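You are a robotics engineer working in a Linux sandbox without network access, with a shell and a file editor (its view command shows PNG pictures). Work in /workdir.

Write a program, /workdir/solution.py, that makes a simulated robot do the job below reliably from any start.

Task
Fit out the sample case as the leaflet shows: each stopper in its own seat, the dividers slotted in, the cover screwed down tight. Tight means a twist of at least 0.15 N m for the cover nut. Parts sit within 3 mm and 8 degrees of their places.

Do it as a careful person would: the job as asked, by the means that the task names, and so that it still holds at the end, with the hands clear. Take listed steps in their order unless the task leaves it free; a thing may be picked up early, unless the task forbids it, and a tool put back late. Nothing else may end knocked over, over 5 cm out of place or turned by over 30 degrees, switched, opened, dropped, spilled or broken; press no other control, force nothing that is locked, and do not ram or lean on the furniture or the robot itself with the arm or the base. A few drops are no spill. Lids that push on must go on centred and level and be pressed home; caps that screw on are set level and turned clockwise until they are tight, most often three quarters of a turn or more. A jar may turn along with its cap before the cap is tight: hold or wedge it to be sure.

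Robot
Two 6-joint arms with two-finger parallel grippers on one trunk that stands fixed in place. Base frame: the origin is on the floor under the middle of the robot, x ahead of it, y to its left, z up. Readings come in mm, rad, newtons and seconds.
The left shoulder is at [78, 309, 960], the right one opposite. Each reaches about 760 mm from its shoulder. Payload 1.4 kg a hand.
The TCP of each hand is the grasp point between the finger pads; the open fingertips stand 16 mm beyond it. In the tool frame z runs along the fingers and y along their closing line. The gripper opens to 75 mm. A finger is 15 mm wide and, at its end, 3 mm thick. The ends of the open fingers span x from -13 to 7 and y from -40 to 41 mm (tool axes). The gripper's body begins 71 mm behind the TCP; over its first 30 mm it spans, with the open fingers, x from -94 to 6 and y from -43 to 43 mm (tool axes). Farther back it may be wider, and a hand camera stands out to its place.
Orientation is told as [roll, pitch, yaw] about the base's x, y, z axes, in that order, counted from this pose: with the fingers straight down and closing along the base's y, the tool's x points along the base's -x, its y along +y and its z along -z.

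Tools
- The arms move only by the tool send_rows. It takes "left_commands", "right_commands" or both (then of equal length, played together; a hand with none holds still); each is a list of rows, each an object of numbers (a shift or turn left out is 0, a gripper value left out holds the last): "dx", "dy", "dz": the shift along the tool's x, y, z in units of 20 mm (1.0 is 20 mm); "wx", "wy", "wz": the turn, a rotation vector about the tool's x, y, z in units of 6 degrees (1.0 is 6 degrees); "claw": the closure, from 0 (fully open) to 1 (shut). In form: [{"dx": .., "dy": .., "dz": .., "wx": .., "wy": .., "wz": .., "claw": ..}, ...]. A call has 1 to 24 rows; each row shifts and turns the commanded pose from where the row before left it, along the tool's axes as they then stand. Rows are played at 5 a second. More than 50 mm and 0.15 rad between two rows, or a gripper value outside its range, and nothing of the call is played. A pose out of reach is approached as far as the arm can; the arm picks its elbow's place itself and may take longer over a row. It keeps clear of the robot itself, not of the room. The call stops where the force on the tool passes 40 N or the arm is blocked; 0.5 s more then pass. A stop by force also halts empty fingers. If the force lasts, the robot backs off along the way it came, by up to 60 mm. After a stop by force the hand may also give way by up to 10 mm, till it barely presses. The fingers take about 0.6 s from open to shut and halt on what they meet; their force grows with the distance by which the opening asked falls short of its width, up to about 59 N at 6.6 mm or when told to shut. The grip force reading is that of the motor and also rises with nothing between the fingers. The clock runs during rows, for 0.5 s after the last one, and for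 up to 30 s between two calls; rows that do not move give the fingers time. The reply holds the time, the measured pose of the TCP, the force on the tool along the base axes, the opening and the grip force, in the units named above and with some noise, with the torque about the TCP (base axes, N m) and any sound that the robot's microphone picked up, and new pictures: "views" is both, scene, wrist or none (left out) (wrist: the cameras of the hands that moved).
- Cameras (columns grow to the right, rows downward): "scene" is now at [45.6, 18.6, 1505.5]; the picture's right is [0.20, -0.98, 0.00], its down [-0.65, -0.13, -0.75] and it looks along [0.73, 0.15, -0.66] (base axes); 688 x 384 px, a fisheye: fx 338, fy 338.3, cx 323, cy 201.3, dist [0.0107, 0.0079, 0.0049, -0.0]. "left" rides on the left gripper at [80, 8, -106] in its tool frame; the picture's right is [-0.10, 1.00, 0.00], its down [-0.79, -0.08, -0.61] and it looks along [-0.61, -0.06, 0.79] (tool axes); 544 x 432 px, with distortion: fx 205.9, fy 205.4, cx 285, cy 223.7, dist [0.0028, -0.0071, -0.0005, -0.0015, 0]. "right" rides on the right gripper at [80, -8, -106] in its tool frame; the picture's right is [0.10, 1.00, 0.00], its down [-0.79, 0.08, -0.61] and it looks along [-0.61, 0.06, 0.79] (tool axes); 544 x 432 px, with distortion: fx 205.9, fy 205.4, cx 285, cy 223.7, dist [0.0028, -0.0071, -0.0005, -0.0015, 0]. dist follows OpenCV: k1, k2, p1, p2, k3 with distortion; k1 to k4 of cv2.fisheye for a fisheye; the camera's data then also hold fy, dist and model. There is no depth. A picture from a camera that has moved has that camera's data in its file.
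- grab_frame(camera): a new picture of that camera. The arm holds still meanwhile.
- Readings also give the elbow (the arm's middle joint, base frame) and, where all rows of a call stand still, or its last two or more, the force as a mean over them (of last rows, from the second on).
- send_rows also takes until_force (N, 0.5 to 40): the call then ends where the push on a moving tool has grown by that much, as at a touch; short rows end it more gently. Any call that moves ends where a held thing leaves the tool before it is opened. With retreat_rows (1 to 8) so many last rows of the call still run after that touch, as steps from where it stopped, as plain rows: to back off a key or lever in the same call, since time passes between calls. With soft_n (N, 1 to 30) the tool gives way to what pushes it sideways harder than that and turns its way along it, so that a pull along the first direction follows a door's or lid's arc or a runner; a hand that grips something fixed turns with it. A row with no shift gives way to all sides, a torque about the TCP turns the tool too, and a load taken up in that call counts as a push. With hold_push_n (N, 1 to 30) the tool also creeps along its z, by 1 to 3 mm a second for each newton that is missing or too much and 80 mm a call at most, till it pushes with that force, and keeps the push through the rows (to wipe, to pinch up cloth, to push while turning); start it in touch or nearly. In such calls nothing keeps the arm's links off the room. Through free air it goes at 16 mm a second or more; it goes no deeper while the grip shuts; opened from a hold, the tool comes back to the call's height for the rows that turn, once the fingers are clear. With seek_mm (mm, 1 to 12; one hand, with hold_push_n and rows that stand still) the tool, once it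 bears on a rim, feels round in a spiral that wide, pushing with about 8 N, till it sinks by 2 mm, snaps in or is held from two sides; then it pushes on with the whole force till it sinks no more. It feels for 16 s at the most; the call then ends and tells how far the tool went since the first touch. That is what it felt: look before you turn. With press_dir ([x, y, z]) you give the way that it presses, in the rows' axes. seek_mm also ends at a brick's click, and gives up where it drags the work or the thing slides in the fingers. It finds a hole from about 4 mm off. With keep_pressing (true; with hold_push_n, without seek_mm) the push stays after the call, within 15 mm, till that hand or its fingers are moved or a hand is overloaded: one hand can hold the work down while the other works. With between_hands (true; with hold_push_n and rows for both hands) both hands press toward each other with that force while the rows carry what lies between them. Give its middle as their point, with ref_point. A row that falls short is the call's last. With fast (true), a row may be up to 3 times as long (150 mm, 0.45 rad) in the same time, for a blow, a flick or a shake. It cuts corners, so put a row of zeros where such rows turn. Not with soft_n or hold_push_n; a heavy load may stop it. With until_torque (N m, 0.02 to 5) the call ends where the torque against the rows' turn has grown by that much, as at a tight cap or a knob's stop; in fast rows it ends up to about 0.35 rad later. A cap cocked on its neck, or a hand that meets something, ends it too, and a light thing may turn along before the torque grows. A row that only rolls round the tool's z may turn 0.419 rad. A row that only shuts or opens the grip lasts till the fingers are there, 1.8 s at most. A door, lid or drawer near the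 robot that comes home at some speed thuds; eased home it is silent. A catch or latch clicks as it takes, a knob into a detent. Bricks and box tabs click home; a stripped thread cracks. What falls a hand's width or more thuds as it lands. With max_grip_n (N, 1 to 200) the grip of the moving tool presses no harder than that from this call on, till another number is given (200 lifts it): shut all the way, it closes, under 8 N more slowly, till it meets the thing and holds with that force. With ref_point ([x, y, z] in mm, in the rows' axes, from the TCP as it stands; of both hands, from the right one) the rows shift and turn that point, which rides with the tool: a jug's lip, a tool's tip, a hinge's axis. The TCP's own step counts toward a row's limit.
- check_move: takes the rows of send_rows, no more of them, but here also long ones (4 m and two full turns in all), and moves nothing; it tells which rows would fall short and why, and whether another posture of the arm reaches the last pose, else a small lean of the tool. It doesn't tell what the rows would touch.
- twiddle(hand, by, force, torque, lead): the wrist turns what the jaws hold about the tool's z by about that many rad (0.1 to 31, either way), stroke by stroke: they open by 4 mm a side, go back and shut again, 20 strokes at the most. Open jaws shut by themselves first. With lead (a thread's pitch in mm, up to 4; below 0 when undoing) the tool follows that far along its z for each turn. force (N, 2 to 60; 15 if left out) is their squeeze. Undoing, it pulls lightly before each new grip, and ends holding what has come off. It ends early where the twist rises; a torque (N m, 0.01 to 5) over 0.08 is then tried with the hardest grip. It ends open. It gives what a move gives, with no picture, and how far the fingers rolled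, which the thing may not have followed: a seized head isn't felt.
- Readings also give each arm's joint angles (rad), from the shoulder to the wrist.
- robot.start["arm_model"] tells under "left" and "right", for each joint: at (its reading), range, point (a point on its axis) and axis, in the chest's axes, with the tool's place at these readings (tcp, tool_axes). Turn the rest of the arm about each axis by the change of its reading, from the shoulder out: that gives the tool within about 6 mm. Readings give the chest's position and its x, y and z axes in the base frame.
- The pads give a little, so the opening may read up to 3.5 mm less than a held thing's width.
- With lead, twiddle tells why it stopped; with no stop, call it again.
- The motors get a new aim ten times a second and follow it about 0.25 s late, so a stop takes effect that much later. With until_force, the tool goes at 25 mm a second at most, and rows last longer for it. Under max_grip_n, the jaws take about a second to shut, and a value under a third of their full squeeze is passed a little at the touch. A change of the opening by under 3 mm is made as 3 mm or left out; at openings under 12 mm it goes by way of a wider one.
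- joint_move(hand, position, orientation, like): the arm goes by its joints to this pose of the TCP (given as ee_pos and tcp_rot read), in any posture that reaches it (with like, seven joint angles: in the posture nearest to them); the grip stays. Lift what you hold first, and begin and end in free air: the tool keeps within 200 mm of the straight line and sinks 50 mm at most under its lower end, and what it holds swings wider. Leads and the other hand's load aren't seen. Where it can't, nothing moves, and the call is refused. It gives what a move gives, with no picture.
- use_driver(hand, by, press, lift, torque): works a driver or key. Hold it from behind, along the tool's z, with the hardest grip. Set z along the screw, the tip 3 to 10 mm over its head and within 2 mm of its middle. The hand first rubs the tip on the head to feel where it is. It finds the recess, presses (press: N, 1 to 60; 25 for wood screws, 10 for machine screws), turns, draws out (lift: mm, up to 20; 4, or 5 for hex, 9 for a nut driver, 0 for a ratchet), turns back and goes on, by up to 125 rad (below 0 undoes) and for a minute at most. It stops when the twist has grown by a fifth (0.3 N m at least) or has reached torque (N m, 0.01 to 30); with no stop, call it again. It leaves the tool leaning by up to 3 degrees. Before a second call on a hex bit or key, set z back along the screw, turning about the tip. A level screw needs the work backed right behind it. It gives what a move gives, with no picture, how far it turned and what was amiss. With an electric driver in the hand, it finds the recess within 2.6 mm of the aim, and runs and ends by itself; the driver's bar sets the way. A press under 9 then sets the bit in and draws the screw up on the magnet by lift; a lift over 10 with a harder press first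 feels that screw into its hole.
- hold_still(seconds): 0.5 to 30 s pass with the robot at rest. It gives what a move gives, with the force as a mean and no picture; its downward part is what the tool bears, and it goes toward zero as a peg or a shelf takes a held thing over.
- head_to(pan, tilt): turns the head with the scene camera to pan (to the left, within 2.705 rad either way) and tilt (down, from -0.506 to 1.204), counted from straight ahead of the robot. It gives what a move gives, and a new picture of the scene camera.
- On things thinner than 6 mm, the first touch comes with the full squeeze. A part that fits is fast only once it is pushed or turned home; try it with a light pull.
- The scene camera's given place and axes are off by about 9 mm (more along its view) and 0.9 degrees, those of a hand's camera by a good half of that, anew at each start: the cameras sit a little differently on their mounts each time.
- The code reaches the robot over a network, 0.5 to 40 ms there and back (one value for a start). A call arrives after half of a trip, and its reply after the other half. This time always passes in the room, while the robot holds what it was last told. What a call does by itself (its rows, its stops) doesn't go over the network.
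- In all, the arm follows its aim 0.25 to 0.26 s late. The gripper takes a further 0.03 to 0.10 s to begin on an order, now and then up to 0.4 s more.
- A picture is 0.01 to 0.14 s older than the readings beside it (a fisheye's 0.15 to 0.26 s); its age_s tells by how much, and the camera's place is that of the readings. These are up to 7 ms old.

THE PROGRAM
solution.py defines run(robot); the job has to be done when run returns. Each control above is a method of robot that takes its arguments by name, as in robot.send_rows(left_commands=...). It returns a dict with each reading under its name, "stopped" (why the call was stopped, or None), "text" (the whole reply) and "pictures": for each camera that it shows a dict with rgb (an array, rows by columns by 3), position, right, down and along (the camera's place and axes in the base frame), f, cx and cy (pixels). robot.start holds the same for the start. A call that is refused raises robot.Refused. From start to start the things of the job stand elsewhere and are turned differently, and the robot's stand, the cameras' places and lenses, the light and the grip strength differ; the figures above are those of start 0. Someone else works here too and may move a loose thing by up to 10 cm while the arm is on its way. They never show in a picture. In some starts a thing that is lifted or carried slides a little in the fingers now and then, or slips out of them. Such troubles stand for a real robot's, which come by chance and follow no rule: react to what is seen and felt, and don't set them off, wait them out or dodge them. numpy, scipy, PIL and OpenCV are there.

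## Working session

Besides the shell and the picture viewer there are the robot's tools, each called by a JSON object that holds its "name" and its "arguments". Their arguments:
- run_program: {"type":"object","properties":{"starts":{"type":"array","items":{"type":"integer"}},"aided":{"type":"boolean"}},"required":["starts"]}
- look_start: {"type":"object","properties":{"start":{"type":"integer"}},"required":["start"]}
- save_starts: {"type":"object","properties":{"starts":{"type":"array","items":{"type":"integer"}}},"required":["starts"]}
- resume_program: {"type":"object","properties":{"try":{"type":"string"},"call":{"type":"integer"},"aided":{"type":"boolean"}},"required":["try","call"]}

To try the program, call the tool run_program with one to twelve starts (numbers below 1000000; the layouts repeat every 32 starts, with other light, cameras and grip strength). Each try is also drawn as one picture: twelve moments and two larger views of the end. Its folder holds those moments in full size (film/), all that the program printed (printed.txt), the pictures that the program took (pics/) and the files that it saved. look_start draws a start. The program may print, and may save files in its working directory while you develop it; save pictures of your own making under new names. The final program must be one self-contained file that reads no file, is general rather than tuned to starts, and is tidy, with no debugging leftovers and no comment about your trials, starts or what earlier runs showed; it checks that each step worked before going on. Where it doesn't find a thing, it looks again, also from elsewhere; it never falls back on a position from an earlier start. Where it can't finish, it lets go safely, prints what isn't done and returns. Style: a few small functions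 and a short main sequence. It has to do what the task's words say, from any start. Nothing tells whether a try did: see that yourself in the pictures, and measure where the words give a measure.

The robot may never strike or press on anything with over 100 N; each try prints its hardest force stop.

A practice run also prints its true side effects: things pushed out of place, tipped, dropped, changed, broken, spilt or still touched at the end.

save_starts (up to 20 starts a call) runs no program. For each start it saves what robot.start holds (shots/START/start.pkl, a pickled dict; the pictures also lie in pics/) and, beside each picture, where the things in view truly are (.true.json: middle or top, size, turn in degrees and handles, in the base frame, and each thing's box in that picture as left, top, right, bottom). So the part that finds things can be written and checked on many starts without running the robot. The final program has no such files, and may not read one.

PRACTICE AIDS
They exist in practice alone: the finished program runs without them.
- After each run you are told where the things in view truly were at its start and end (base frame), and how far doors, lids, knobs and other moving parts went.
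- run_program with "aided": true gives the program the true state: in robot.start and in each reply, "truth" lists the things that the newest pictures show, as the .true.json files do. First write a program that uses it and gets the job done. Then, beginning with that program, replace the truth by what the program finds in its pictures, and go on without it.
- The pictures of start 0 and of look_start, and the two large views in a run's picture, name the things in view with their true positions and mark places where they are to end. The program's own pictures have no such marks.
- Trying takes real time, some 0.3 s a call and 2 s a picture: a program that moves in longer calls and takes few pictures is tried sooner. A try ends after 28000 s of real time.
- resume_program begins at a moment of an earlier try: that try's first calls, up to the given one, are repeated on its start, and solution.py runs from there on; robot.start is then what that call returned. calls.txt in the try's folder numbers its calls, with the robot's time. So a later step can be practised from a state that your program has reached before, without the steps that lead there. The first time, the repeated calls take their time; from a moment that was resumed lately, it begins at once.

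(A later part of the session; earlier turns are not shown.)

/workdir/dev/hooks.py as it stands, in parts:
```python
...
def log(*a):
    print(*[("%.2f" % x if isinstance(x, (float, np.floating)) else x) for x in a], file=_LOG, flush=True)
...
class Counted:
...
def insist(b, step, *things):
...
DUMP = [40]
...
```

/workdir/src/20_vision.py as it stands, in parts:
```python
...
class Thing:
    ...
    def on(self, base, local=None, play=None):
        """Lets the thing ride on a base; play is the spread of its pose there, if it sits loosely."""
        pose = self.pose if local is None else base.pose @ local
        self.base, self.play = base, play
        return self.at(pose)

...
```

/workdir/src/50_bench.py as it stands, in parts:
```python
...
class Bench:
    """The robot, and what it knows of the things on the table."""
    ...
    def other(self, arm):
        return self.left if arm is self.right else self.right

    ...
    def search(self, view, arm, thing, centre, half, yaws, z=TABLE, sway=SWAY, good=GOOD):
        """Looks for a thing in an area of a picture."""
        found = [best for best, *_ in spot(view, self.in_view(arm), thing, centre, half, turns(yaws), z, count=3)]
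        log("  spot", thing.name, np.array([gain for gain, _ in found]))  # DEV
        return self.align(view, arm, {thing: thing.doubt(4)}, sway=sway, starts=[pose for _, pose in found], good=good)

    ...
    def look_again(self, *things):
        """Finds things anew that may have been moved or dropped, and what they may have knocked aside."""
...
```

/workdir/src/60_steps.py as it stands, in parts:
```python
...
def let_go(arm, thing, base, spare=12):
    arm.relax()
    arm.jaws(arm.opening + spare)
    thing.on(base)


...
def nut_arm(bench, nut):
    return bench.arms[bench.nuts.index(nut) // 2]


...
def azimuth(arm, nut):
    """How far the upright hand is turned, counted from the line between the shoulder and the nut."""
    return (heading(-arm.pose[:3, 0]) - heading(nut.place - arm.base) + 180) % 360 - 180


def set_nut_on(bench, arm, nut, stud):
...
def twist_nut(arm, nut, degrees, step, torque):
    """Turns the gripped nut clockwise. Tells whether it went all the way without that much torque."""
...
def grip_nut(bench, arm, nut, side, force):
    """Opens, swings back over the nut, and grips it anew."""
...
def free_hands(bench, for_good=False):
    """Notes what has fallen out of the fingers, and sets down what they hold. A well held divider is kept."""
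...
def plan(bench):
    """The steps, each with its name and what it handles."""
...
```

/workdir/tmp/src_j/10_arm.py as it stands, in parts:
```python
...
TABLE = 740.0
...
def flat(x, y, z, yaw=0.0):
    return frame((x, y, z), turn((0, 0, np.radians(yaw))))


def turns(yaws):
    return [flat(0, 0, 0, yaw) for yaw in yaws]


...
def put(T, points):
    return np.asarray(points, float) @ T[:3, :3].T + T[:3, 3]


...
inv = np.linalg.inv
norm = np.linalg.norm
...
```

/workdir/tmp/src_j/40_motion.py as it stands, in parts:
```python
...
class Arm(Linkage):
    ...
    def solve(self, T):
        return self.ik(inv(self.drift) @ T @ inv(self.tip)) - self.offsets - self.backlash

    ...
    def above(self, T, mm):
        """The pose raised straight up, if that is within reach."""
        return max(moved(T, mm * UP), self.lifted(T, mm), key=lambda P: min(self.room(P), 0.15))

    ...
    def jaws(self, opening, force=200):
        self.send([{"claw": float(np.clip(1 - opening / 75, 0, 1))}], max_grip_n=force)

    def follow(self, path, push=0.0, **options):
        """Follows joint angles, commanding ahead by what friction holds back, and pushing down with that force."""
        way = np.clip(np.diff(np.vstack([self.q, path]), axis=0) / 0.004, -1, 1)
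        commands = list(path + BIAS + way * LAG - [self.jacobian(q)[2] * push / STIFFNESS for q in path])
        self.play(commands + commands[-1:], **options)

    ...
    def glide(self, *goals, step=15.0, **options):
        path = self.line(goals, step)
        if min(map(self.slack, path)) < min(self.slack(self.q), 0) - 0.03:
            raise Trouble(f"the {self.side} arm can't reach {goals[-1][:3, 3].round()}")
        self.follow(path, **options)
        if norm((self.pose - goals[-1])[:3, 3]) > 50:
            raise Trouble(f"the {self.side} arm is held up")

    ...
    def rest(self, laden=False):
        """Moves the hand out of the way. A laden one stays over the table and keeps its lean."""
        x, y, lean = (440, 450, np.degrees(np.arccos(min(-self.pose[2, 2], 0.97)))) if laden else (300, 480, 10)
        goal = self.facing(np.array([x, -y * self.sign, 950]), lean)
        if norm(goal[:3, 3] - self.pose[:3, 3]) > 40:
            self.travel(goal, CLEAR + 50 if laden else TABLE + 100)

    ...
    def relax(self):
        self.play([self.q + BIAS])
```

```bash
cd /workdir; cat dev/lg5.sh; cat dev/x_mix.py; cat dev/hooks.py; cat dev/full.py; cat dev/build.sh; ls runs | tail -8
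```

```text
#!/bin/bash
grep -E "pulled|TROUBLE|HEARD|DROP|straighten|rake|FOUND| true| down|cocked|STEP" runs/$1/log.txt | cut -c1-62 | sed 's/TROUBLE the/T/; s/TROUBLE/T/; s/  */ /g; s/\. / /g; s/\.\]/]/; s/\[ /[/; s/ call.*//; s/stopped in row/row/; s/: the he.*//; s/\([0-9][0-9]\)\.[0-9][0-9]/\1/g' | awk '{printf "%s%s", ($1=="STEP" ? "\n" : "|"), $0}' | grep "|T "

RNG = [None]; DROPPED = set()
_travel = Arm.travel
def travel(self, goal, clear=CLEAR, step=35.0):
    b = BENCH[0]; t = b.held(self)
    if t is not None and id(t) not in DROPPED and t in VICTIMS:
        DROPPED.add(id(t)); rng = RNG[0]
        self.drift = np.eye(4); self.sync()
        path = self.line([self.raised(self.pose, clear), self.raised(goal, clear), goal], step)
        k = rng.integers(2, len(path) + 1)
        self.follow(path[:k])
        if t.round and rng.random() < 0.5:
            self.glide(self.raised(self.over(self.pose[:3, 3], 56 if t in b.nuts else 36), 0))
        log("DROP", t.name, t.place)
        self.jaws(self.opening + 10); self.glide(self.above(self.pose, 30)); self.jaws(0, 10)
        b.robot.hold_still(seconds=2)
        spy(b, t)
        raise Trouble("dropped on purpose")
    return _travel(self, goal, clear, step)
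Arm.travel = travel
def spy(b, thing):
    t = [x for x in b.robot.grab_frame(camera="scene").get("truth") or [] if x["name"] == thing.name]
    if t:
        x = min(t, key=lambda x: norm(np.array(x["centre"]) - thing.place)); log(" true", np.array(x["centre"]), "tilt", x["tilt"])
_fs = Bench.find_part
def fs(self, thing, scene):
    v = _fs(self, thing, scene); log(" FOUND", put(thing.pose, thing.middle).round(), askew(thing, thing.pose)); spy(self, thing); return v
Bench.find_part = fs
def trouble(b): pass
BENCH = [None]; VICTIMS = []

def start_nut(bench, nut):
    arm, stud = nut_arm(bench, nut), bench.studs[bench.nuts.index(nut)]
    bench.other(arm).rest()
    if id(nut) not in DROPPED:
        DROPPED.add(id(nut)); rng = RNG[0]
        take_small(bench, nut, nut_grip, 15, 17)
        p = put(bench.case.pose, (rng.uniform(110, 150), rng.uniform(40, 130) * arm.sign, 45) if rng.random() < 0.6 else (rng.uniform(10, 40), rng.uniform(80, 120) * arm.sign, 72))
        arm.travel(arm.over(p), TABLE + 90); log("DROP", nut.place)
        arm.jaws(arm.opening + 10); arm.glide(arm.above(arm.pose, 25)); arm.jaws(0, 10); bench.robot.hold_still(seconds=2)
        raise Trouble("dropped on purpose")
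    STROKES[0] = 0
    with suppress(Enough): return screw_nut(bench, nut)
    let_go(arm, nut, stud, 22)
    arm.glide(arm.above(arm.pose, 30))
class Enough(Exception): pass
_twist = twist_nut; STROKES = [0]
def twist_nut(*a):
    STROKES[0] += 1
    if STROKES[0] >= 2: raise Enough
    return _twist(*a)
def main(robot):
    robot = Counted(robot); b = BENCH[0] = Bench(robot); RNG[0] = np.random.default_rng(int(time.time() * 1000) % 100000); CAP[0] = 3000; DUMP[0] = 10
    if os.path.basename(os.getcwd())[-1:] in "02468" if "start" in os.getcwd() else int(abs(robot.start["left_ee_pos"][0])) % 2:
        log("MODE A")
        VICTIMS.extend(b.nuts[::2] + [b.stoppers[k] for k in RNG[0].choice(5, 2, False)] + [b.stoppers[5 + k] for k in RNG[0].choice(5, 4, False)])
        for name, step, *things in plan(b)[:26]: insist(b, step, *things)
    else:
        log("MODE B")
        for name, step, *things in plan(b)[:6]: insist(b, step, *things)
        if insist(b, put_cover, b.cover):
            for nut in b.nuts: insist(b, start_nut, nut)
    insist(b, return_case) if b.cover.base else None
    log("END", robot.t, "real", int(time.time() - _T0))


# ---- dev only
import pickle, time, os, re
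_T0 = time.time()
np.set_printoptions(suppress=True, precision=2, linewidth=200)
_LOG = open("log.txt", "w"); _N = [0]; SAVE = [True]
def log(*a):
    print(*[("%.2f" % x if isinstance(x, (float, np.floating)) else x) for x in a], file=_LOG, flush=True)
def show(view, things, wanted, match):
    _N[0] += 1
    log("  [%03d] fit" % _N[0], ",".join(t.name[:10] for t in wanted[:1]), "%.2f" % match, "n=%d" % sum(t.seen for t in wanted))
    if SAVE[0]:
        k = 2
        im = cv2.resize((255 * (view.rgb[:, :, ::-1] / 255) ** 0.8).astype(np.uint8), None, fx=k, fy=k, interpolation=cv2.INTER_CUBIC)
        try:
            for u in view.pixels(view.outlines(things, wanted, 4.0)[0]):
                cv2.circle(im, tuple(np.int32((u + .5) * k * 16 - 8)), 14, (255, 255, 0), -1, cv2.LINE_AA, 4)
        except Exception as e: pass
        cv2.imwrite("f%03d.jpg" % _N[0], im if view.parts[0].data["model"] == "fisheye" else im[::-1, ::-1], [1, 88])
def snap(b, arm, wanted): show(arm.view(), b.things + [arm.hand], wanted, 0)
def truth(robot, name, camera="scene"):
    t = robot.grab_frame(camera=camera).get("truth") or []
    return [(np.round(x["centre"], 1), x["yaw"]) for x in t if name in x["name"]]
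def extra(r): return [l for l in r['text'].split('\n') if not l.startswith(('left_', 'right_', 'chest', 'head', 't:'))]
TRUTH = {}; CAP = [7200]
class Counted:
    def __init__(self, robot, n=0): self.r, self.n, self.start, self.Refused, self.t = robot, n, robot.start, robot.Refused, 0
    def __getattr__(self, k):
        def f(**a):
            self.n += 1
            if time.time() - _T0 > CAP[0]: raise RuntimeError('time cap')
            r = getattr(self.r, k)(**a)
            self.t = r.get("t", self.t)
            if r.get("truth"): TRUTH["last"] = r["truth"]
            for l in r["text"].split("\n"):
                if re.search("sound|thud|click|crack|left the|leaves", l, re.I): log("  HEARD", self.t, l[:150])
            return r
        return f
def trouble(b):
    r = b.robot.grab_frame(camera="scene")
    _N[0] += 1; cv2.imwrite("f%03d.jpg" % _N[0], r["pictures"]["scene"]["rgb"][:, :, ::-1]); log("  [%03d] trouble scene" % _N[0])
    for a in b.arms:
        r = b.robot.grab_frame(camera=a.side)
        _N[0] += 1; cv2.imwrite("f%03d.jpg" % _N[0], r["pictures"][a.side]["rgb"][::-1, ::-1, ::-1]); log("  [%03d] trouble" % _N[0], a.side, a.opening)
    try: save(b, "tr%03d" % _N[0])
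    except Exception as e: log("no save", e)
_run, _insist = run, insist
def insist(b, step, *things):
    log("STEP", step.__name__, *[t.name for t in things], b.robot.t, "call", b.robot.n, "real", int(time.time() - _T0))
    ok = _insist(b, step, *things)
    T = TRUTH.get("last", []); c = [x for x in T if x["name"] == "sample case"]
    for t in things:
        if c and t.rides(b.case) and t in b.stoppers + b.short_dividers + [b.long_divider]:
            C = flat(*c[0]["centre"][:2], TABLE, c[0]["yaw"] + 90)
            for x in T:
                p = put(inv(C), x["centre"])
                if x["name"] == t.name and norm(p[:2] - t.local[:2, 3]) < 20: log(" TRUE", p.round(1), "tilt", x["tilt"])
    return ok
def save(b, name):
    for a in b.arms: a.reply = {k: v for k, v in a.reply.items() if k != 'pictures'}
    class P(pickle.Pickler):
        def persistent_id(s, o):
            if o is b.robot: return 'robot'
            if isinstance(o, type) and globals().get(o.__name__) is o and o.__name__ in ('Body', 'Thing', 'Arm', 'Bench', 'View'): return o.__name__
    b.calls = b.robot.n
    with open(name + '.ck', 'wb') as f: P(f).dump(b)
    log('SAVED', name, 'call', b.calls, 't', max(a.reply['t'] for a in b.arms))
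def load(robot, path):
    robot = Counted(robot)
    class U(pickle.Unpickler):
        def persistent_load(s, k): return robot if k == 'robot' else globals()[k]
    b = U(open('/workdir/runs/' + path + '.ck', 'rb')).load(); robot.n = b.calls
    return b
def run(robot):
    import traceback
    try: main(robot)
    except Exception: log('CRASH', traceback.format_exc()[-900:]); print('CRASH')
def renew(b):
    """new models into an old checkpoint"""
    b.case.bodies = make_case(make_stoppers()).bodies
    if not hasattr(b, 'studs'):
        b.studs = [make_stud().on(b.case, flat(x, y, WALL)) for x, y in STUDS]; b.things += b.studs
    for t, n in zip([b.table, b.tray] + b.stoppers + b.nuts + b.short_dividers + [b.long_divider], [make_table(), make_tray()] + make_stoppers() + [make_nut()] * 4 + [make_short_divider()] * 4 + [make_long_divider()]):
        t.bodies = n.bodies
        t.__dict__.update({k: v for k, v in n.__dict__.items() if k not in ("base", "local")})
    for t in b.things + [a.hand for a in b.arms]: t.play = IN_CLIPS if t.base in (b.long_rack, b.short_rack) else None
    b.long_rack.clips = make_rack("", (18, 70), 60, (0,)).clips; b.short_rack.clips = make_rack("", (72, 55), 45, RACK_PLACES).clips
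    b.cover.bodies = make_cover('haze' if b.cover.base is b.case else 'glass').bodies
    return b
DUMP = [40]
def dump(b, view, arm, loose, wanted, sway):
    if not SAVE[0] or DUMP[0] <= 0: return
    DUMP[0] -= 1
    T = b.in_view(arm); ix = lambda t: -1 if t is None else T.index(t) if t in T else -2
    pickle.dump(dict(pic=[v.data for v in view.parts], cam=[v.pose for v in view.parts], things=[(t.name, ix(t.base), t.local, t.pose) for t in T], w=arm and arm.opening,
                     loose={ix(t): s for t, s in loose.items()}, wanted=[ix(t) for t in wanted], sway=sway), open('d%03d.pkl' % _N[0], 'wb'))
def spy(b, thing):
    t = b.robot.grab_frame(camera="scene").get("truth") or []
    t = [x for x in t if x["name"] == thing.name]
    if t:
        x = min(t, key=lambda x: norm(np.array(x["centre"]) - thing.place)); log(" true", np.array(x["centre"]), x["yaw"])

def tt(b, arm, t, tag):
    if not TRUTH: return
    x = [x for x in b.robot.grab_frame(camera=arm.side).get("truth") or [] if x["name"] == t.name]
    log(" " + tag, x[0]["tilt"] if x else -1)
def main(robot):
    robot = Counted(robot)
    _run(robot)
    log("END", robot.t, "real", int(time.time() - _T0))
#!/bin/bash
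# usage: dev/build.sh [dev files appended after the source]
cd /workdir; cat src/*.py "$@" > solution.py; python -c "import ast;ast.parse(open('solution.py').read())" && wc -l solution.py
058_start5
058_start8
059_start11
059_start17
059_start2
059_start26
059_start29
059_start5
```

```bash
cd /workdir; cat src/30_models.py
```

```text
# ---------------------------------------------------------------- what the things are like (mm)
# A thing's origin is the middle of its foot. The case's x is its short axis; a divider's x is its normal.
# A stopper or a nut is round about its axis, and its last body is the one to be gripped.

FLOOR, WALL, STUD_TOP, BOARD, SHEET = 8.4, 46.4, 60.3, 8.0, 3.0
RING, BOX = 4.0, 10.0       # the heights of the seats' rims
THREAD, PITCH = 9.4, 0.8    # how far above the rim a stud's thread takes a nut, and its pitch
TIGHT = 0.15                # the twist that a nut must have (N m)
STUDS = [(x, y) for y in (158, -158) for x in (55, -55)]
SLOTS = (90, 30, -30, -90)
RACK_PLACES = (-54, -18, 18, 54)
TILTS = (np.pi / 2, 0, -0.7, 0.7)       # a loose divider lies, stands or leans


def block(xs, ys, zs, colour, bevel=0.2, trust=1.0):
    corners = np.array([(x, y, z) for x in xs for y in ys for z in zs], float)
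    inward = -np.sign(corners - corners.mean(0)) * bevel
    return Body(np.vstack([corners + inward * keep for keep in 1 - np.eye(3)]), colour, trust)


def drum(foot, top, zs, colour, pose=np.eye(4), trust=1.0, bevel=0.9, sides=24):
    """A cylinder or cone about z, from its diameters."""
    profile = [(foot / 2 - bevel, zs[0]), (foot / 2, zs[0] + bevel), (top / 2, zs[1] - bevel), (top / 2 - bevel, zs[1])]
    around = np.arange(sides) * 2 * np.pi / sides
    return Body(put(pose, [(r * np.cos(a), r * np.sin(a), z) for r, z in profile for a in around]), colour, trust)


def make_table():
    return Thing("table", [block((340, 1000), (-600, 600), (TABLE - 30, TABLE), "table", trust=0)])


def make_tray():
    return Thing("tray", [block((-69.5, 69.5), (-124.3, 124.3), (0, BOARD), "board", 0.7)])


def make_case(stoppers):
    bodies = [block((-78, 78), (-166, 166), (0, FLOOR - 0.1), "wood", 1.1),
              block((-68, 68), (-148, 148), (2, FLOOR), "felt", 0.01, 0)]
    for s in (-1, 1):
        bodies += [block((s * 72, s * 78), (-166, 166), (FLOOR - 2, WALL), "wood", 0.6),
                   block((-78, 78), (s * 152, s * 166), (FLOOR - 2, WALL), "wood", 0.6),
                   block((s * 68, s * 73), (-152, 152), (FLOOR - 0.3, WALL), "wood"),
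                   block((-72, 72), (s * 148, s * 153), (FLOOR - 0.3, WALL), "wood"),
                   block((-2.4, 2.4), (s * 147.9, s * 149), (FLOOR, WALL - 3), "slot", 0.01, 0.5)]
        bodies += [block((s * 67.9, s * 69), (y - 2.4, y + 2.4), (FLOOR, WALL - 3), "slot", 0.01, 0.5) for y in SLOTS]
    for stopper in stoppers:
        (x, y, _), rim = stopper.corners.max(0) + 3.5, (FLOOR - 1, FLOOR + (RING if stopper.round else BOX))
        body = drum(2 * x, 2 * x, rim, "felt", bevel=0.1) if stopper.round else block((-x, x), (-y, y), rim, "felt")
        bodies.append(Body(body.corners + stopper.seat[:3, 3] - FLOOR * UP, "felt", 0))
    return Thing("case", bodies)


def make_stud():
    return Thing("stud", [drum(4.8, 4.8, (-1, STUD_TOP - WALL), "brass", sides=12)], round=True)


def lying_cork(name, length, width, colour, home, seat):
    body = drum(width, width, (-length / 2, length / 2), colour, frame((0, 0, width / 2), turn((0, np.pi / 2, 0))))
    return Thing(name, [body], width=width, hold=width / 2 - 4, axis=np.eye(3)[0],
                 home=flat(-36, home, BOARD), seat=flat(-35, seat, FLOOR))


def upright_stopper(name, foot, top, height, home, seat, head=0, colour="cork"):
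    bodies = [drum(foot, foot, (0, head), colour), drum(top, top, (head - 1, height), "pale")] if head else \
        [drum(foot, top, (0, height), colour)]
    return Thing(name, bodies, width=top if head else (foot + top) / 2, hold=max(head + 3.5, height - 18), round=True,
                 home=flat(36, home, BOARD), seat=flat(35, seat, FLOOR))


def make_stoppers():
    """In the leaflet's order: the lying corks, then the upright stoppers."""
    return [lying_cork("long wine cork", 53.8, 25, "pale", -51, 120),
            lying_cork("natural wine cork", 44.8, 24, "cork", 102, 60),
            lying_cork("fat sparkling cork", 47.8, 30, "cork", -102, 0),
            lying_cork("dark granule cork", 43.6, 23, "brown", 51, -60),
            lying_cork("short wine cork", 32.8, 22, "cork", 0, -120),
            upright_stopper("plastic-top stopper", 28.5, 19.5, 31.5, 0, 120, 12.2, "black"),
            upright_stopper("wood-top stopper", 33.6, 19.5, 33.7, -102, 60, 14.4, "wood"),
            upright_stopper("jar bung", 40, 35.7, 25.4, 102, 0),
            upright_stopper("metal-top stopper", 30.5, 19.5, 32.6, 51, -60, 13.4, "brass"),
            upright_stopper("tapered flask cork", 22, 18.3, 33.1, -51, -120)]


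def make_rack(name, half, clip, places):
    clips = [block((x + s * 2.5, x + s * 8.3), (y - 8, y + 8), (BOARD - 1, 19.7), "black", 0.7)
             for x in places for s in (-1, 1) for y in (-clip, clip)]
    return Thing(name, [block((-half[0], half[0]), (-half[1], half[1]), (0, BOARD), "steel", 0.7)] + clips,
                 clips=np.array(list(product(places, (-clip, clip), [0]))))


def make_long_divider():
    ends = [-151.5] + [y + s * 2.4 for y in SLOTS[::-1] for s in (-1, 1)] + [151.5]
    bodies = [block((-2, 2), ys, (0, 37), "ply") for ys in zip(ends[::2], ends[1::2])]
    return Thing("long divider", bodies + [block((-2, 2), (-151.5, 151.5), (0, 18.5), "ply")],
                 width=4, half=151.5, hold=112, tilts=TILTS, notches=np.array(list(product([0], SLOTS, (23, 28, 33)))))


def make_short_divider():
    bodies = [block((-2, 2), (s * 2.4, s * 71.5), (0, 37), "ply") for s in (-1, 1)]
    return Thing("short divider", bodies + [block((-2, 2), (-71.5, 71.5), (18.5, 37), "ply")],
                 width=4, half=71.5, hold=40, tilts=TILTS, notches=np.array(list(product([0], [0], (4, 9, 14)))))


def make_cover(colour="glass"):
    return Thing("cover", [block((-8, 8), (-30, 30), (SHEET, 25.1), "wood", 3),
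                           block((-78, 78), (-166.2, 166.2), (0, SHEET), colour, trust=0.5)],
                 width=16, half=166.2, tilts=(0, -0.3, 0.3), seat=flat(0, 0, WALL, 180))


def make_nut():
    hole = drum(6.6, 6.6, (-0.02, 11.02), "slot", trust=0.5, bevel=0.01, sides=12)
    return Thing("cover nut", [hole, drum(14, 14, (0, 4), "brass", trust=0), drum(25.3, 25.3, (2.8, 11), "brass", bevel=0.7)],
                 width=25.3, round=True)


def stances(thing):
    """The ways in which a part can come to lie. A divider may lean, and it or the cover may be propped up."""
    side, over = turn((0, np.pi / 2, 0)), turn((0, np.pi, 0))
    around = lambda R, yaws: [T[:3, :3] @ R for T in turns(yaws)]
    if thing.round:
        ways = [np.eye(3), over] + around(side, range(0, 360, 30))
    elif thing.spin.any():
        ways = [side] + around(np.eye(3), range(-90, 90, 18))
    else:
        tilts = [turn((0, tilt, 0)) for tilt in thing.tilts]
        tilts += [turn((s * 27 / thing.half, 0, 0)) @ tilts[0] for s in (-1, 1)]
        ways = [R for tilt in tilts for R in around(tilt, range(-90, 90, 10))]
    return [thing.resting(R) for R in ways]


FINGER = [(16, -5.2, 0, 2.8), (2.5, -18.9, 0.3, 5.2), (-10.2, -28, 0.6, 7.5), (-45, -65, 4, 21.8), (-62, -80, 3, 27)]


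@cache
def hand_bodies(opening):
    """FINGER gives sections along the tool's z: the far edge's x, and the y of the inner and the outer face."""
    bodies = [Body([(x, s * (y + opening / 2), z) for z, far, *ys in FINGER[a:b] for x in (5.5, far) for y in ys], "hand", trust)
              for s in (-1, 1) for a, b, trust in ((0, 3, 1), (2, 4, 1), (3, 5, 0))]
    return bodies + [block((-94, 9), (-62, 62), (-120, -57), "hand", trust=0)]


@cache
def hand_points(opening):
    """Points all over the fingers, the palm and the camera's housing."""
    zs = np.r_[16:-20:-3, -20:-63:-7]
    far, inner, outer = (np.interp(-zs, [-row[0] for row in FINGER], [row[k] for row in FINGER]) for k in (1, 2, 3))
    points = [np.c_[5.5 + (far - 5.5) * share, s * (y + opening / 2), zs]
              for share in (0, 0.33, 0.67, 1) for y in (inner, outer) for s in (-1, 1)]
    palm = [(x, y, z) for x in (-94, -40, 9) for y in (-55, 0, 55) for z in (-62, -100)]
    housing = list(product((68, 85, 102), range(-27, 28, 9), (-130, -118, -107, -96)))
    return np.vstack(points + [palm, housing])
```

```bash
cd /workdir; grep -nE "STEP|TROUBLE|level|cocked| t[0-9]+:|entered|seated|HEARD|gripped|DROP" runs/059_start29/log.txt | sed -n '14,140p' | cut -c1-110
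```

```text
334: seated [ 1.08 -0.89  0.29]
340:STEP start_nut cover nut 313.20 call 223 real 368
363: gripped 24.50 [-0.91 -0.46  0.07]
366:DROP [ 578.56 -106.87  767.4 ]
367:TROUBLE dropped on purpose 340.20
438: gripped 24.80 [0.5  1.1  0.99]
494: gripped 24.50 [-0.34 -0.65 -1.22]
537: entered -5.12
538: seated [ 0.74 -0.63  0.17]
541: level 0.87 1.02 [ 0.13 -0.79 10.19]
542: t101:0.05
548:STEP start_nut cover nut 499.80 call 357 real 594
562: gripped 24.80 [ 0.81 -0.71  0.64]
565:DROP [ 472.4  -129.01  807.34]
566:TROUBLE dropped on purpose 523.90
718: gripped 24.10 [-2.26  1.29 -1.43]
772: gripped 24.50 [1.39 0.25 1.05]
791: entered -4.88
792: seated [0.97 0.2  0.  ]
795: level 0.85 0.23 [ 1.03 -0.45 10.04]
796: t102:0.06
802:STEP start_nut cover nut 721.70 call 519 real 916
829: gripped 24.10 [-0.05  0.57  1.97]
832:DROP [460.62 107.55 799.59]
833:TROUBLE dropped on purpose 754.30
982: gripped 24.10 [-5.9  -0.55 -2.56]
1032: gripped 24.10 [ 0.7   0.   -0.77]
1069: entered -3.54
1070: seated [-0.01  0.21  1.72]
1073: level 0.85 0.42 [ 0.06  0.18 11.65]
1074: t101:0.02
1079:TROUBLE the nut isn't level on its stud 950.50
1137: gripped 24.10 [1.64 0.45 2.69]
1187: gripped 24.50 [ 0.5  -0.05  0.25]
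1231: gripped 24.50 [ 0.76 -0.66 -0.1 ]
1277: entered -4.33
1278: seated [-1.24 -0.17  0.04]
1281: level 0.91 1.23 [-1.24  0.09 10.8 ]
1282: t101:0.04
1296:STEP start_nut cover nut 1168.70 call 835 real 1512
1311: gripped 24.50 [-0.14 -0.03  1.02]
1314:DROP [448.41 107.54 797.08]
1315:TROUBLE dropped on purpose 1191.30
1464: gripped 24.10 [-3.74  1.37 -0.43]
1510: gripped 24.50 [ 0.33 -0.2  -0.52]
1533: entered -3.37
1534: seated [-0.16 -0.08  1.6 ]
1537: level 0.89 0.36 [-0.16 -0.19 11.8 ]
1538: t101:0.03
1543:TROUBLE the nut isn't level on its stud 1380.20
1590: gripped 24.10 [ 0.65 -0.36  1.16]
1659: gripped 24.10 [ 1.12 -1.75 -0.64]
1698: entered -3.79
1699: seated [-1.9  -0.3   0.27]
1702: level 0.91 0.60 [-2.   -0.2  10.31]
1703: t102:0.04
1708:TROUBLE the nut isn't level on its stud 1531.40
1754: gripped 24.10 [-0.49  0.06 -0.83]
1798: gripped 24.10 [0.49 0.24 0.56]
1848: gripped 24.10 [-2.83 -3.01 -3.88]
1854:  HEARD 1689.40 stopped in row 12 (right hand): the held thing left the tool; the commanded pose is now t
1856:TROUBLE the right arm was stopped: stopped in row 12 (right hand): the held thing left the tool; the comm
2007: gripped 24.80 [ 0.14 -0.53  0.15]
2069: gripped 24.50 [ 1.03 -1.29 -0.66]
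2095: entered -3.25
2096: seated [-0.32  0.3   0.63]
2099: level 0.88 0.71 [-0.41  0.32 10.81]
2100: t102:0.02
2105:TROUBLE the nut isn't level on its stud 1858.60
2222: gripped 24.50 [-0.08  0.8   0.94]
2274: gripped 24.50 [-0.93 -0.18 -0.5 ]
2310: entered -3.11
2311: seated [-0.14  0.99  1.21]
2314: level 0.88 0.78 [-0.57 -0.81 11.58]
2315: t101:0.08
2320:TROUBLE the nut isn't level on its stud 2029.00
2379: gripped 24.10 [ 0.16 -0.9  -0.97]
2425: gripped 24.10 [ 0.16  0.52 -0.28]
2442: entered -2.93
2443: seated [-0.15  0.61  1.75]
2446: level 0.87 0.60 [-0.63  0.32 11.71]
2447: t102:0.00
2452:TROUBLE the nut isn't level on its stud 2160.90
2592: gripped 24.10 [2.79 1.22 0.16]
2646: gripped 24.10 [-0.2  -0.52  0.51]
2653:  HEARD 2336.20 stopped in row 9 (right hand): the held thing left the tool; the commanded pose is now th
2655:TROUBLE the right arm was stopped: stopped in row 9 (right hand): the held thing left the tool; the comma
2656:STEP return_case 2336.90 call 1658 real 2783
```

```bash
cd /workdir; cat > dev/nutstat.py <<'E'
import glob,re,sys
for f in sorted(glob.glob('runs/0[45]*_start*/log.txt')):
    if int(f[5:8])<int(sys.argv[1]): continue
    L=[l.strip() for l in open(f) if re.search(r'STEP|TROUBLE|^ level|cocked|^ t\d+:|entered|seated|^nut ',l)]
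    out=[]
    for i,l in enumerate(L):
        if l.startswith('seated') and i+2<len(L):
            j=i+1; lev=''
            if L[j].startswith('level'): lev=re.findall(r'[-\d.]+',L[j])[-1]; j+=1
            if not re.match(r't\d+:',L[j]): continue
            nxt=L[j+1] if j+1<len(L) else ''
            s=[float(x) for x in re.findall(r'-?\d+\.\d*',l)]
            out.append('%s e%.1f s%.1f/%.1f %s %s'%('BAD' if 'TROUBLE' in nxt else 'ok',float(L[i-1].split()[1]),(s[0]**2+s[1]**2)**.5,s[2],lev,L[j][4:]))
    if out: print(f[5:-8],' | '.join(out))
E
python dev/nutstat.py 45
```

```text
047_start19 ok e-5.5 s1.6/-0.5  :0.03 | ok e-4.5 s0.5/0.3  :0.09 | ok e-2.0 s1.1/-1.6  :0.04
047_start22 BAD e-3.1 s1.3/-1.8  :-0.12
048_start23 ok e-5.4 s1.0/-1.2  :0.03 | ok e-5.9 s1.0/-2.0  :0.03 | ok e-4.1 s1.3/0.2  :0.01
048_start25 ok e-4.0 s0.6/0.3  :0.00 | ok e-4.4 s0.3/-0.2  :0.08 | ok e-4.0 s0.8/-0.5  :0.05
048_start26 ok e-3.7 s0.9/-1.4  :0.07 | ok e-3.4 s0.9/1.1  :0.05 | ok e-3.9 s0.8/1.1  :0.03
049_start27 ok e-4.9 s1.4/-0.0  :0.06 | ok e-3.9 s0.2/0.4  :0.09 | ok e-2.6 s2.1/-0.8  :0.01 | ok e-5.8 s1.3/-0.7  :0.05
049_start28 ok e-1.7 s1.2/0.4  :0.07 | ok e-5.0 s1.2/0.5  :0.07 | ok e-2.5 s2.1/-1.1  :0.04 | ok e-5.3 s0.5/-0.6  :0.06
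049_start29 ok e-5.2 s0.1/-0.2  :0.05 | ok e-6.3 s1.0/-1.1  :0.03 | ok e-2.2 s0.8/0.5  :0.04 | ok e-5.4 s1.8/-0.4  :0.04
049_start57 ok e-2.4 s0.3/1.3  :0.03 | ok e-4.5 s0.8/-0.2  :0.04 | ok e-2.9 s0.9/-1.2  :0.02 | ok e-4.6 s0.6/-0.6  :0.05
053_start30 ok e-2.0 s0.3/0.4  :0.03 | ok e-5.2 s0.8/-0.6  :0.05 | ok e-3.0 s2.4/-0.1  :0.06 | BAD e-4.8 s2.7/-0.7  :0.02
053_start31 ok e-1.8 s0.9/-0.3  :0.08 | ok e-4.0 s0.4/0.0  :0.08 | ok e-3.2 s1.1/-1.0  :0.06 | ok e-3.3 s0.2/1.2  :0.08
053_start32 ok e-3.9 s0.8/1.1  :0.08 | ok e-4.8 s1.1/-0.6  :0.03 | ok e-2.6 s1.6/-0.2  :0.07 | ok e-5.4 s1.8/-0.6  :0.05
053_start33 ok e-6.1 s2.0/-1.8  :0.03 | ok e-5.3 s0.9/-0.8  :0.05 | ok e-1.8 s1.1/-0.2  :0.06 | ok e-4.4 s0.9/0.1  :0.04
053_start34 ok e-4.0 s0.5/0.8  :0.04 | ok e-4.6 s0.4/0.7  :0.04 | ok e-3.4 s1.2/1.7  :0.05 | ok e-5.6 s1.2/-0.1  :0.03
053_start35 ok e-3.5 s1.1/-0.5  :0.05 | ok e-5.0 s1.2/-0.0  :0.07 | ok e-2.6 s1.3/-1.3  :0.05 | ok e-4.5 s0.2/0.1  0.05
053_start36 ok e-5.0 s1.3/0.2  :0.05 | ok e-4.6 s0.9/0.0  :0.08 | ok e-3.1 s1.2/-1.0  :0.07 | ok e-5.5 s0.7/-0.8  :0.04
053_start37 ok e-3.4 s0.7/0.2  :0.03 | ok e-3.5 s1.0/0.2  :0.07 | ok e-4.6 s0.1/0.6  :0.06 | ok e-6.7 s1.4/-1.9  :0.06
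054_start30 ok e-3.5 s0.7/1.3 11.26 :0.00 | ok e-4.4 s0.7/-0.1 10.82 :0.07 | ok e-3.2 s1.0/-0.2 8.56 :0.05 | ok e-5.6 s1.5/-0.8 12.66 :0.04
054_start32 ok e-3.5 s1.6/1.8 11.76 :0.05 | ok e-4.8 s0.9/0.0 13.22 :0.07 | ok e-4.4 s0.1/0.5 10.57 :0.05 | ok e-5.0 s1.1/-0.2 13.45 :0.04
054_start33 BAD e-4.7 s0.4/-0.4 13.75 :0.05 | ok e-6.0 s0.7/-1.9 8.41 :0.05 | ok e-2.6 s1.7/1.5 10.2 :0.03
055_start30 ok e-4.3 s0.4/-0.1 9.9 :0.03 | ok e-3.4 s0.3/1.7 11.67 :0.02 | ok e-2.6 s1.5/1.8 11.65 :0.04 | ok e-1.4 s1.1/-0.8 9.54 :0.05
055_start33 ok e-4.6 s0.5/0.2 10.28 :0.04 | ok e-3.1 s0.3/1.8 11.62 :0.05
055_start37 ok e-3.2 s0.7/0.4 10.14 :0.10 | ok e-4.2 s0.3/-0.2 9.82 :0.06 | BAD e-3.8 s1.2/0.2 10.2 0.01 | ok e-3.9 s0.4/0.8 10.55 :0.08
055_start57 ok e-3.0 s1.9/1.3 11.39 :0.03 | ok e-3.6 s1.0/0.7 10.91 :0.05 | ok e-4.5 s0.9/-0.6 9.2 :0.05 | ok e-3.4 s0.4/0.8 10.75 :0.06
056_start33 BAD e-4.8 s0.8/0.2 10.42 :0.06 | BAD e-4.4 s0.4/0.4 10.53 :0.03 | ok e-4.0 s0.6/0.3 10.15 :0.07
056_start57 BAD e-1.9 s0.8/0.5 9.59 :0.02 | BAD e-2.4 s0.4/1.6 11.19 :0.07 | BAD e-5.2 s1.1/-0.7 9.59 :0.04 | ok e-3.9 s0.4/-0.0 10.31 :0.04
057_start37 ok e-3.2 s0.5/1.0 11.13 :0.07 | ok e-4.4 s0.6/-0.3 9.47 :0.05 | ok e-5.0 s1.1/-0.2 10.37 :0.04
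057_start39 ok e-4.1 s0.7/1.1 10.81 :0.00 | ok e-4.1 s1.3/0.7 9.04 :0.06 | BAD e-2.9 s1.4/0.9 11.06 :0.03
057_start57 ok e-4.4 s1.6/-0.3 9.43 :0.08 | ok e-3.9 s1.0/0.2 9.94 :0.06 | ok e-3.6 s0.7/-0.5 9.4 :0.05 | BAD e-2.1 s2.6/1.7 12.06 :0.01 | ok e-3.1 s0.2/0.9 10.76 :0.09
058_start11 ok e-5.1 s1.4/-1.0 9.48 :0.07 | ok e-4.7 s0.2/0.3 9.95 :0.06 | ok e-2.8 s0.6/1.2 11.14 :0.05
058_start17 ok e-1.7 s1.6/0.1 10.22 :0.08 | ok e-2.6 s0.3/1.6 11.38 :0.04 | ok e-5.4 s1.1/-0.5 9.22 :0.03 | ok e-5.3 s0.8/0.1 10.14 :0.06
058_start23 ok e-3.0 s0.4/1.1 11.23 :0.07 | ok e-4.7 s0.5/-0.7 9.55 :0.04 | ok e-4.0 s1.4/-1.1 8.99 :0.06 | ok e-3.2 s1.3/-1.6 8.82 :0.04
058_start5 ok e-3.8 s0.5/0.3 10.16 :0.06 | ok e-5.1 s0.9/-0.8 9.43 :0.06
059_start11 ok e-2.8 s0.4/1.7 11.55 :0.02 | ok e-3.4 s0.4/1.1 10.87 :0.04 | ok e-3.4 s2.0/-0.9 9.19 :0.01 | BAD e-3.1 s1.4/1.2 11.37 :0.04 | ok e-6.2 s1.3/-1.4 8.62 :0.06
059_start17 ok e-1.5 s1.7/1.4 11.67 :0.06 | ok e-4.3 s0.7/-0.1 10.24 :0.06 | ok e-3.7 s2.1/0.6 10.57 :0.02 | ok e-5.3 s1.7/0.2 9.95 :0.05
059_start29 ok e-5.1 s1.0/0.2 10.19 :0.05 | ok e-4.9 s1.0/0.0 10.04 :0.06 | BAD e-3.5 s0.2/1.7 11.65 :0.02 | ok e-4.3 s1.3/0.0 10.8 :0.04 | BAD e-3.4 s0.2/1.6 11.8 :0.03 | BAD e-3.8 s1.9/0.3 10.31 :0.04 | BAD e-3.2 s0.4/0.6 10.81 :0.02 | BAD e-3.1 s1.0/1.2 11.58 :0.08 | BAD e-2.9 s0.6/1.8 11.71 :0.00
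059_start5 ok e-1.6 s1.6/2.0 12.02 :0.05 | ok e-3.2 s1.8/0.5 10.39 :0.05 | ok e-3.3 s0.6/-0.3 10.19 :0.03 | ok e-5.1 s0.8/-0.1 10.21 :0.07
```

```bash
cd /workdir; sed -n '2425,2456p' runs/059_start29/log.txt | cut -c1-150
```

```text
 gripped 24.10 [ 0.16  0.52 -0.28]
      m 0.91 w 0.96
  [674] fit cover nut 0.93 n=31
 pulled 18.81 0.00
      m 0.88 w 0.79
  [675] fit case 0.84 n=178
      m 0.85 w 0.84
  [676] fit cover nut 0.84 n=30
      m 0.90 w 0.84
  [677] fit case 0.87 n=181
   poise 3.36 0.95 h 7.2
    nudge [ 0.    0.    0.   -7.57 14.29  0.  ] [ 3.14  1.57  1.08 -9.12 14.81  0.15]
   poise 0.21 0.64 h 6.1
      m 0.86 w 0.86
  [678] fit cover nut 0.86 n=29
      m 0.83 w 0.72
  [679] fit case 0.77 n=178
 entered -2.93
 seated [-0.15  0.61  1.75]
      m 0.87 w 0.86
  [680] fit cover nut 0.87 n=34
 level 0.87 0.60 [-0.63  0.32 11.71]
 t102:0.00
      m 0.22 w 0.23
  [681] fit cover nut 0.22 n=38
      m 0.15 w 0.17
  [682] fit cover nut 0.16 n=37
TROUBLE the nut isn't level on its stud 2160.90
  spot case [0.32 0.21 0.19]
      m 0.85 w 0.84
  [683] fit case 0.84 n=159
  again case [431.7   -8.98 740.  ] 0.82
```

```bash
cd /workdir; cat dev/m.py; python dev/m.py 059_start29 3 0.9 250,150,800,600 678 680 681 376 377 378
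```

```text
import sys,cv2,numpy as np
# m.py run cols scale [x0,y0,x1,y1] n n n...
run,cols,sc=sys.argv[1],int(sys.argv[2]),float(sys.argv[3]); a=sys.argv[4:]; box=None
import glob
run=sorted(glob.glob('/workdir/runs/'+run+'*'))[0]
if ',' in a[0]: box=[int(x) for x in a[0].split(',')]; a=a[1:]
ims=[]
for n in a:
    im=cv2.imread(f'{run}/f{int(n):03d}.jpg')
    if box: im=im[box[1]:box[3],box[0]:box[2]]
    im=cv2.resize(im,None,fx=sc,fy=sc,interpolation=cv2.INTER_AREA if sc<1 else cv2.INTER_CUBIC); cv2.putText(im,n,(3,14),0,0.5,(0,255,255),1); ims.append(im)
H=max(i.shape[0] for i in ims);W=max(i.shape[1] for i in ims)
ims=[cv2.copyMakeBorder(i,0,H-i.shape[0],0,W-i.shape[1],0) for i in ims]
while len(ims)%cols: ims.append(ims[0]*0)
cv2.imwrite('/workdir/tmp/a.png',np.vstack([np.hstack(ims[i:i+cols]) for i in range(0,len(ims),cols)]))
```

View /workdir/tmp/a.png

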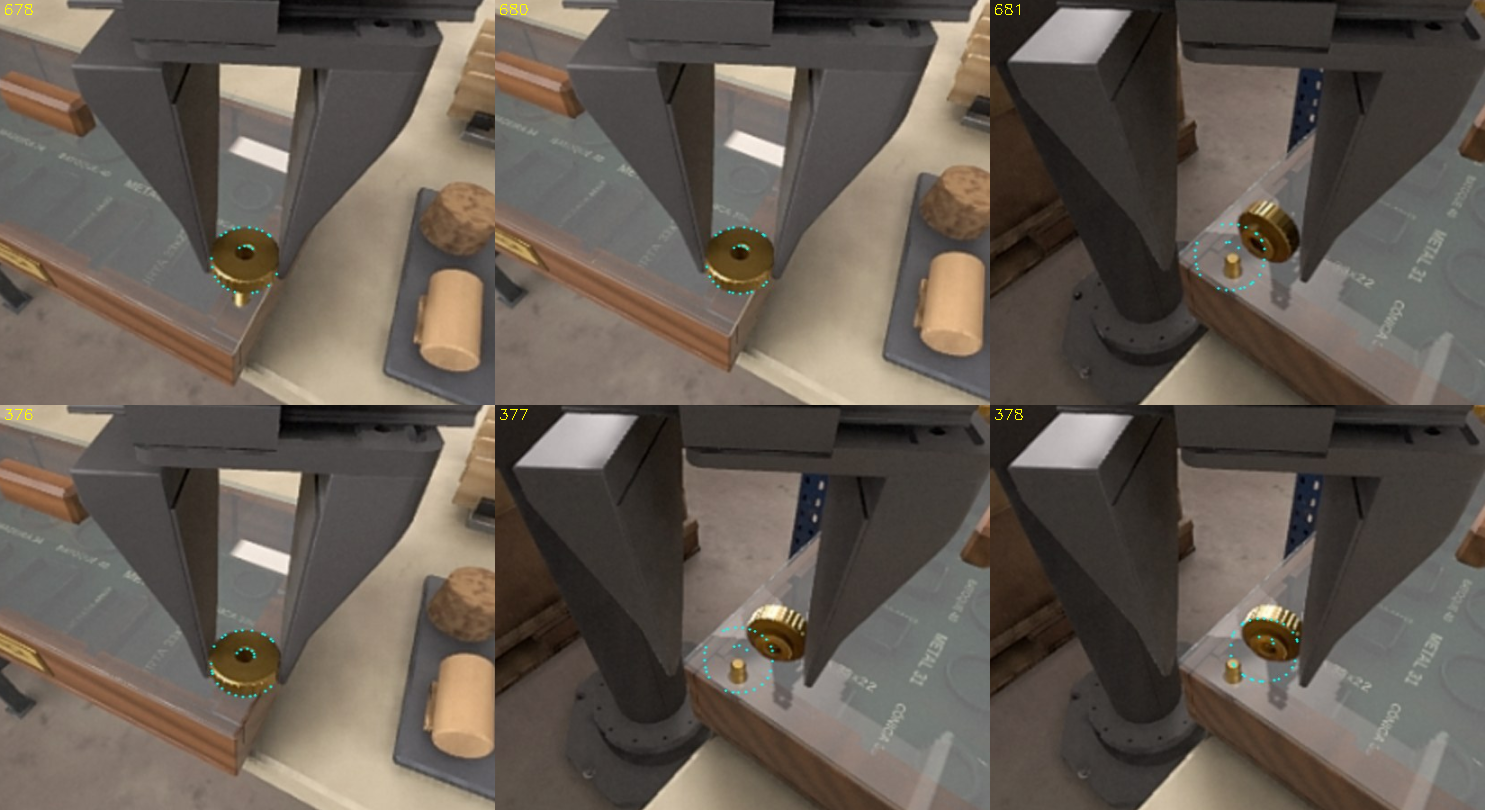

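```bash
cd /workdir; cp -r src tmp/src_k; cat > dev/x_start.py <<'E'

def trouble(b): pass
def where(b, arm, nut, stud, tag, grip=None):
    T = b.robot.grab_frame(camera=arm.side).get("truth") or []
    c = [x for x in T if x["name"] == "sample case"]; n = [x for x in T if x["name"] == nut.name]
    est = put(inv(stud.pose), (arm.pose @ grip)[:3, 3]).round(1) if grip is not None else ""
    if c and n:
        C = flat(*c[0]["centre"][:2], TABLE, c[0]["yaw"] + 90) @ stud.local
        x = min(n, key=lambda x: norm(np.array(x["centre"]) - C[:3, 3]))
        log(" W", tag, (put(inv(C), x["centre"]) - [0, 0, 6.3]).round(1), x["tilt"], est)
    else: log(" W", tag, "none", est)
GRIP = [None]
_enter = enter
def enter(bench, arm, thing, *a, **k):
    _enter(bench, arm, thing, *a, **k); GRIP[0] = thing.local.copy()
def start_nut(bench, nut):
    arm, stud = nut_arm(bench, nut), bench.studs[bench.nuts.index(nut)]
    bench.other(arm).rest()
    set_nut_on(bench, arm, nut, stud)
    log(" stick", arm.stick[:, 1] * 1000)
    where(bench, arm, nut, stud, "set", GRIP[0])
    twist_nut(arm, nut, azimuth(arm, nut) + 102, 7.9, 0.06)
    where(bench, arm, nut, stud, "turned", GRIP[0])
    arm.relax(); arm.jaws(48)
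    where(bench, arm, nut, stud, "open", GRIP[0])
    grip_nut(bench, arm, nut, 102 if LAST[0] else -102, 15)
    where(bench, arm, nut, stud, "regrip")
    if LAST[0]:
        let_go(arm, nut, stud, 22)
        return arm.glide(arm.above(arm.pose, 30))
    grip = inv(nut.pose) @ arm.pose
    arm.follow(np.array([arm.solve(nut.pose @ T @ grip) for T in turns(np.linspace(0, 204, 28)[1:])]))
    nut.on(arm.hand)
    arm.glide(arm.above(arm.pose, 25), step=5)
    grip = inv(nut.pose) @ arm.pose
    arm.follow(np.array([arm.solve(nut.pose @ T @ grip) for T in turns(np.linspace(0, -102, 14)[1:])]))
    free_hands(bench); bench.look_again(nut)
LAST = [False]
def main(robot):
    robot = Counted(robot); b = Bench(robot); CAP[0] = 1500; DUMP[0] = 0
    for name, step, *things in plan(b)[:6]: insist(b, step, *things)
    if insist(b, put_cover, b.cover):
        for LAST[0] in (False, True):
            for k in (3, 1, 2, 0): insist(b, start_nut, b.nuts[k])
    log("END", robot.t, "real", int(time.time() - _T0))
E
dev/build.sh dev/hooks.py dev/x_start.py; grep -n "def ease" -A12 src/50_bench.py; grep -n "def observe_held" -A22 src/50_bench.py
```

```text
2289 solution.py
241:    def ease(self, arm, T, opening, beside):
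242-        """How much room a hand pose leaves the joints, and the fingers among the other things."""
243-        room = min(arm.room(T), arm.room(moved(T, 30 * UP)))
244-        return room - 99 if room < 0.03 else min(20 * room, 7) + np.interp(self.gap(T, opening, beside), (-15, 0, 5), (-45, 0, 5))
245-
246-    def roomiest(self, arm, poses, opening, beside):
247-        return max(poses, key=lambda T: self.ease(arm, T, opening, beside))
248-
249-    def calibrate(self):
250-        """Looks at the case from many sides to learn where the hands and their cameras truly are."""
251-        self.sights = []
252-        for arm in self.arms:
253-            arm.jaws(40)
203:    def observe_held(self, arm, thing, view=None):
204-        """Corrects a thing's place in the fingers, where it can slide and tip between the pads."""
205-        across = np.abs(thing.local[1, :3])
206-        slip = spread(1.2 - across, 0.3 + across * min(60 / np.abs(thing.corners).max(), 2))
207-        slip[5] *= not thing.round
208-        return self.align(view or arm.view(), arm, {thing: slip}, sway=STEADY, widths=(1, 3, 8), good=FAIR)
209-
210-    def observe_across(self, helper, plate):
211-        """Corrects the place of the held cover, or a divider's within its own plane, as the other hand sees it against the case."""
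212-        view, slip = helper.view(), spread(1.5, 0.5) if plate is self.cover else spread((0, 1.5, 1.5), (1.2, 0, 0))
213-        self.align(view, helper, {}, self.group(self.case), spread(2, 0.4), good=FAIR)
214-        return self.align(view, helper, {plate: slip}, sway=STEADY, good=FAIR)
215-
216-    def observe(self, arm, thing, mm=2.0, view=None):
217-        """Corrects a thing's place, as this arm sees it now, along with what it rides on. Tells by how much."""
218-        view, before, whole = view or arm.view(), thing.pose, thing.base or thing
219-        if thing.astray:        # it has been seen from three sides, while this picture may show little of it
220-            widths = (1, 3) if thing in self.dividers else [1]
221-            if not (self.align(view, arm, {thing: thing.doubt(mm)}, sway=STEADY, widths=widths) and thing.seen > 15):
222-                thing.at(before)
223-            return norm(thing.place - before[:3, 3])
224-        seen = self.align(view, arm, {whole: whole.doubt(mm)}, good=0.2)
225-        if seen < GOOD and whole not in self.small_things:
```

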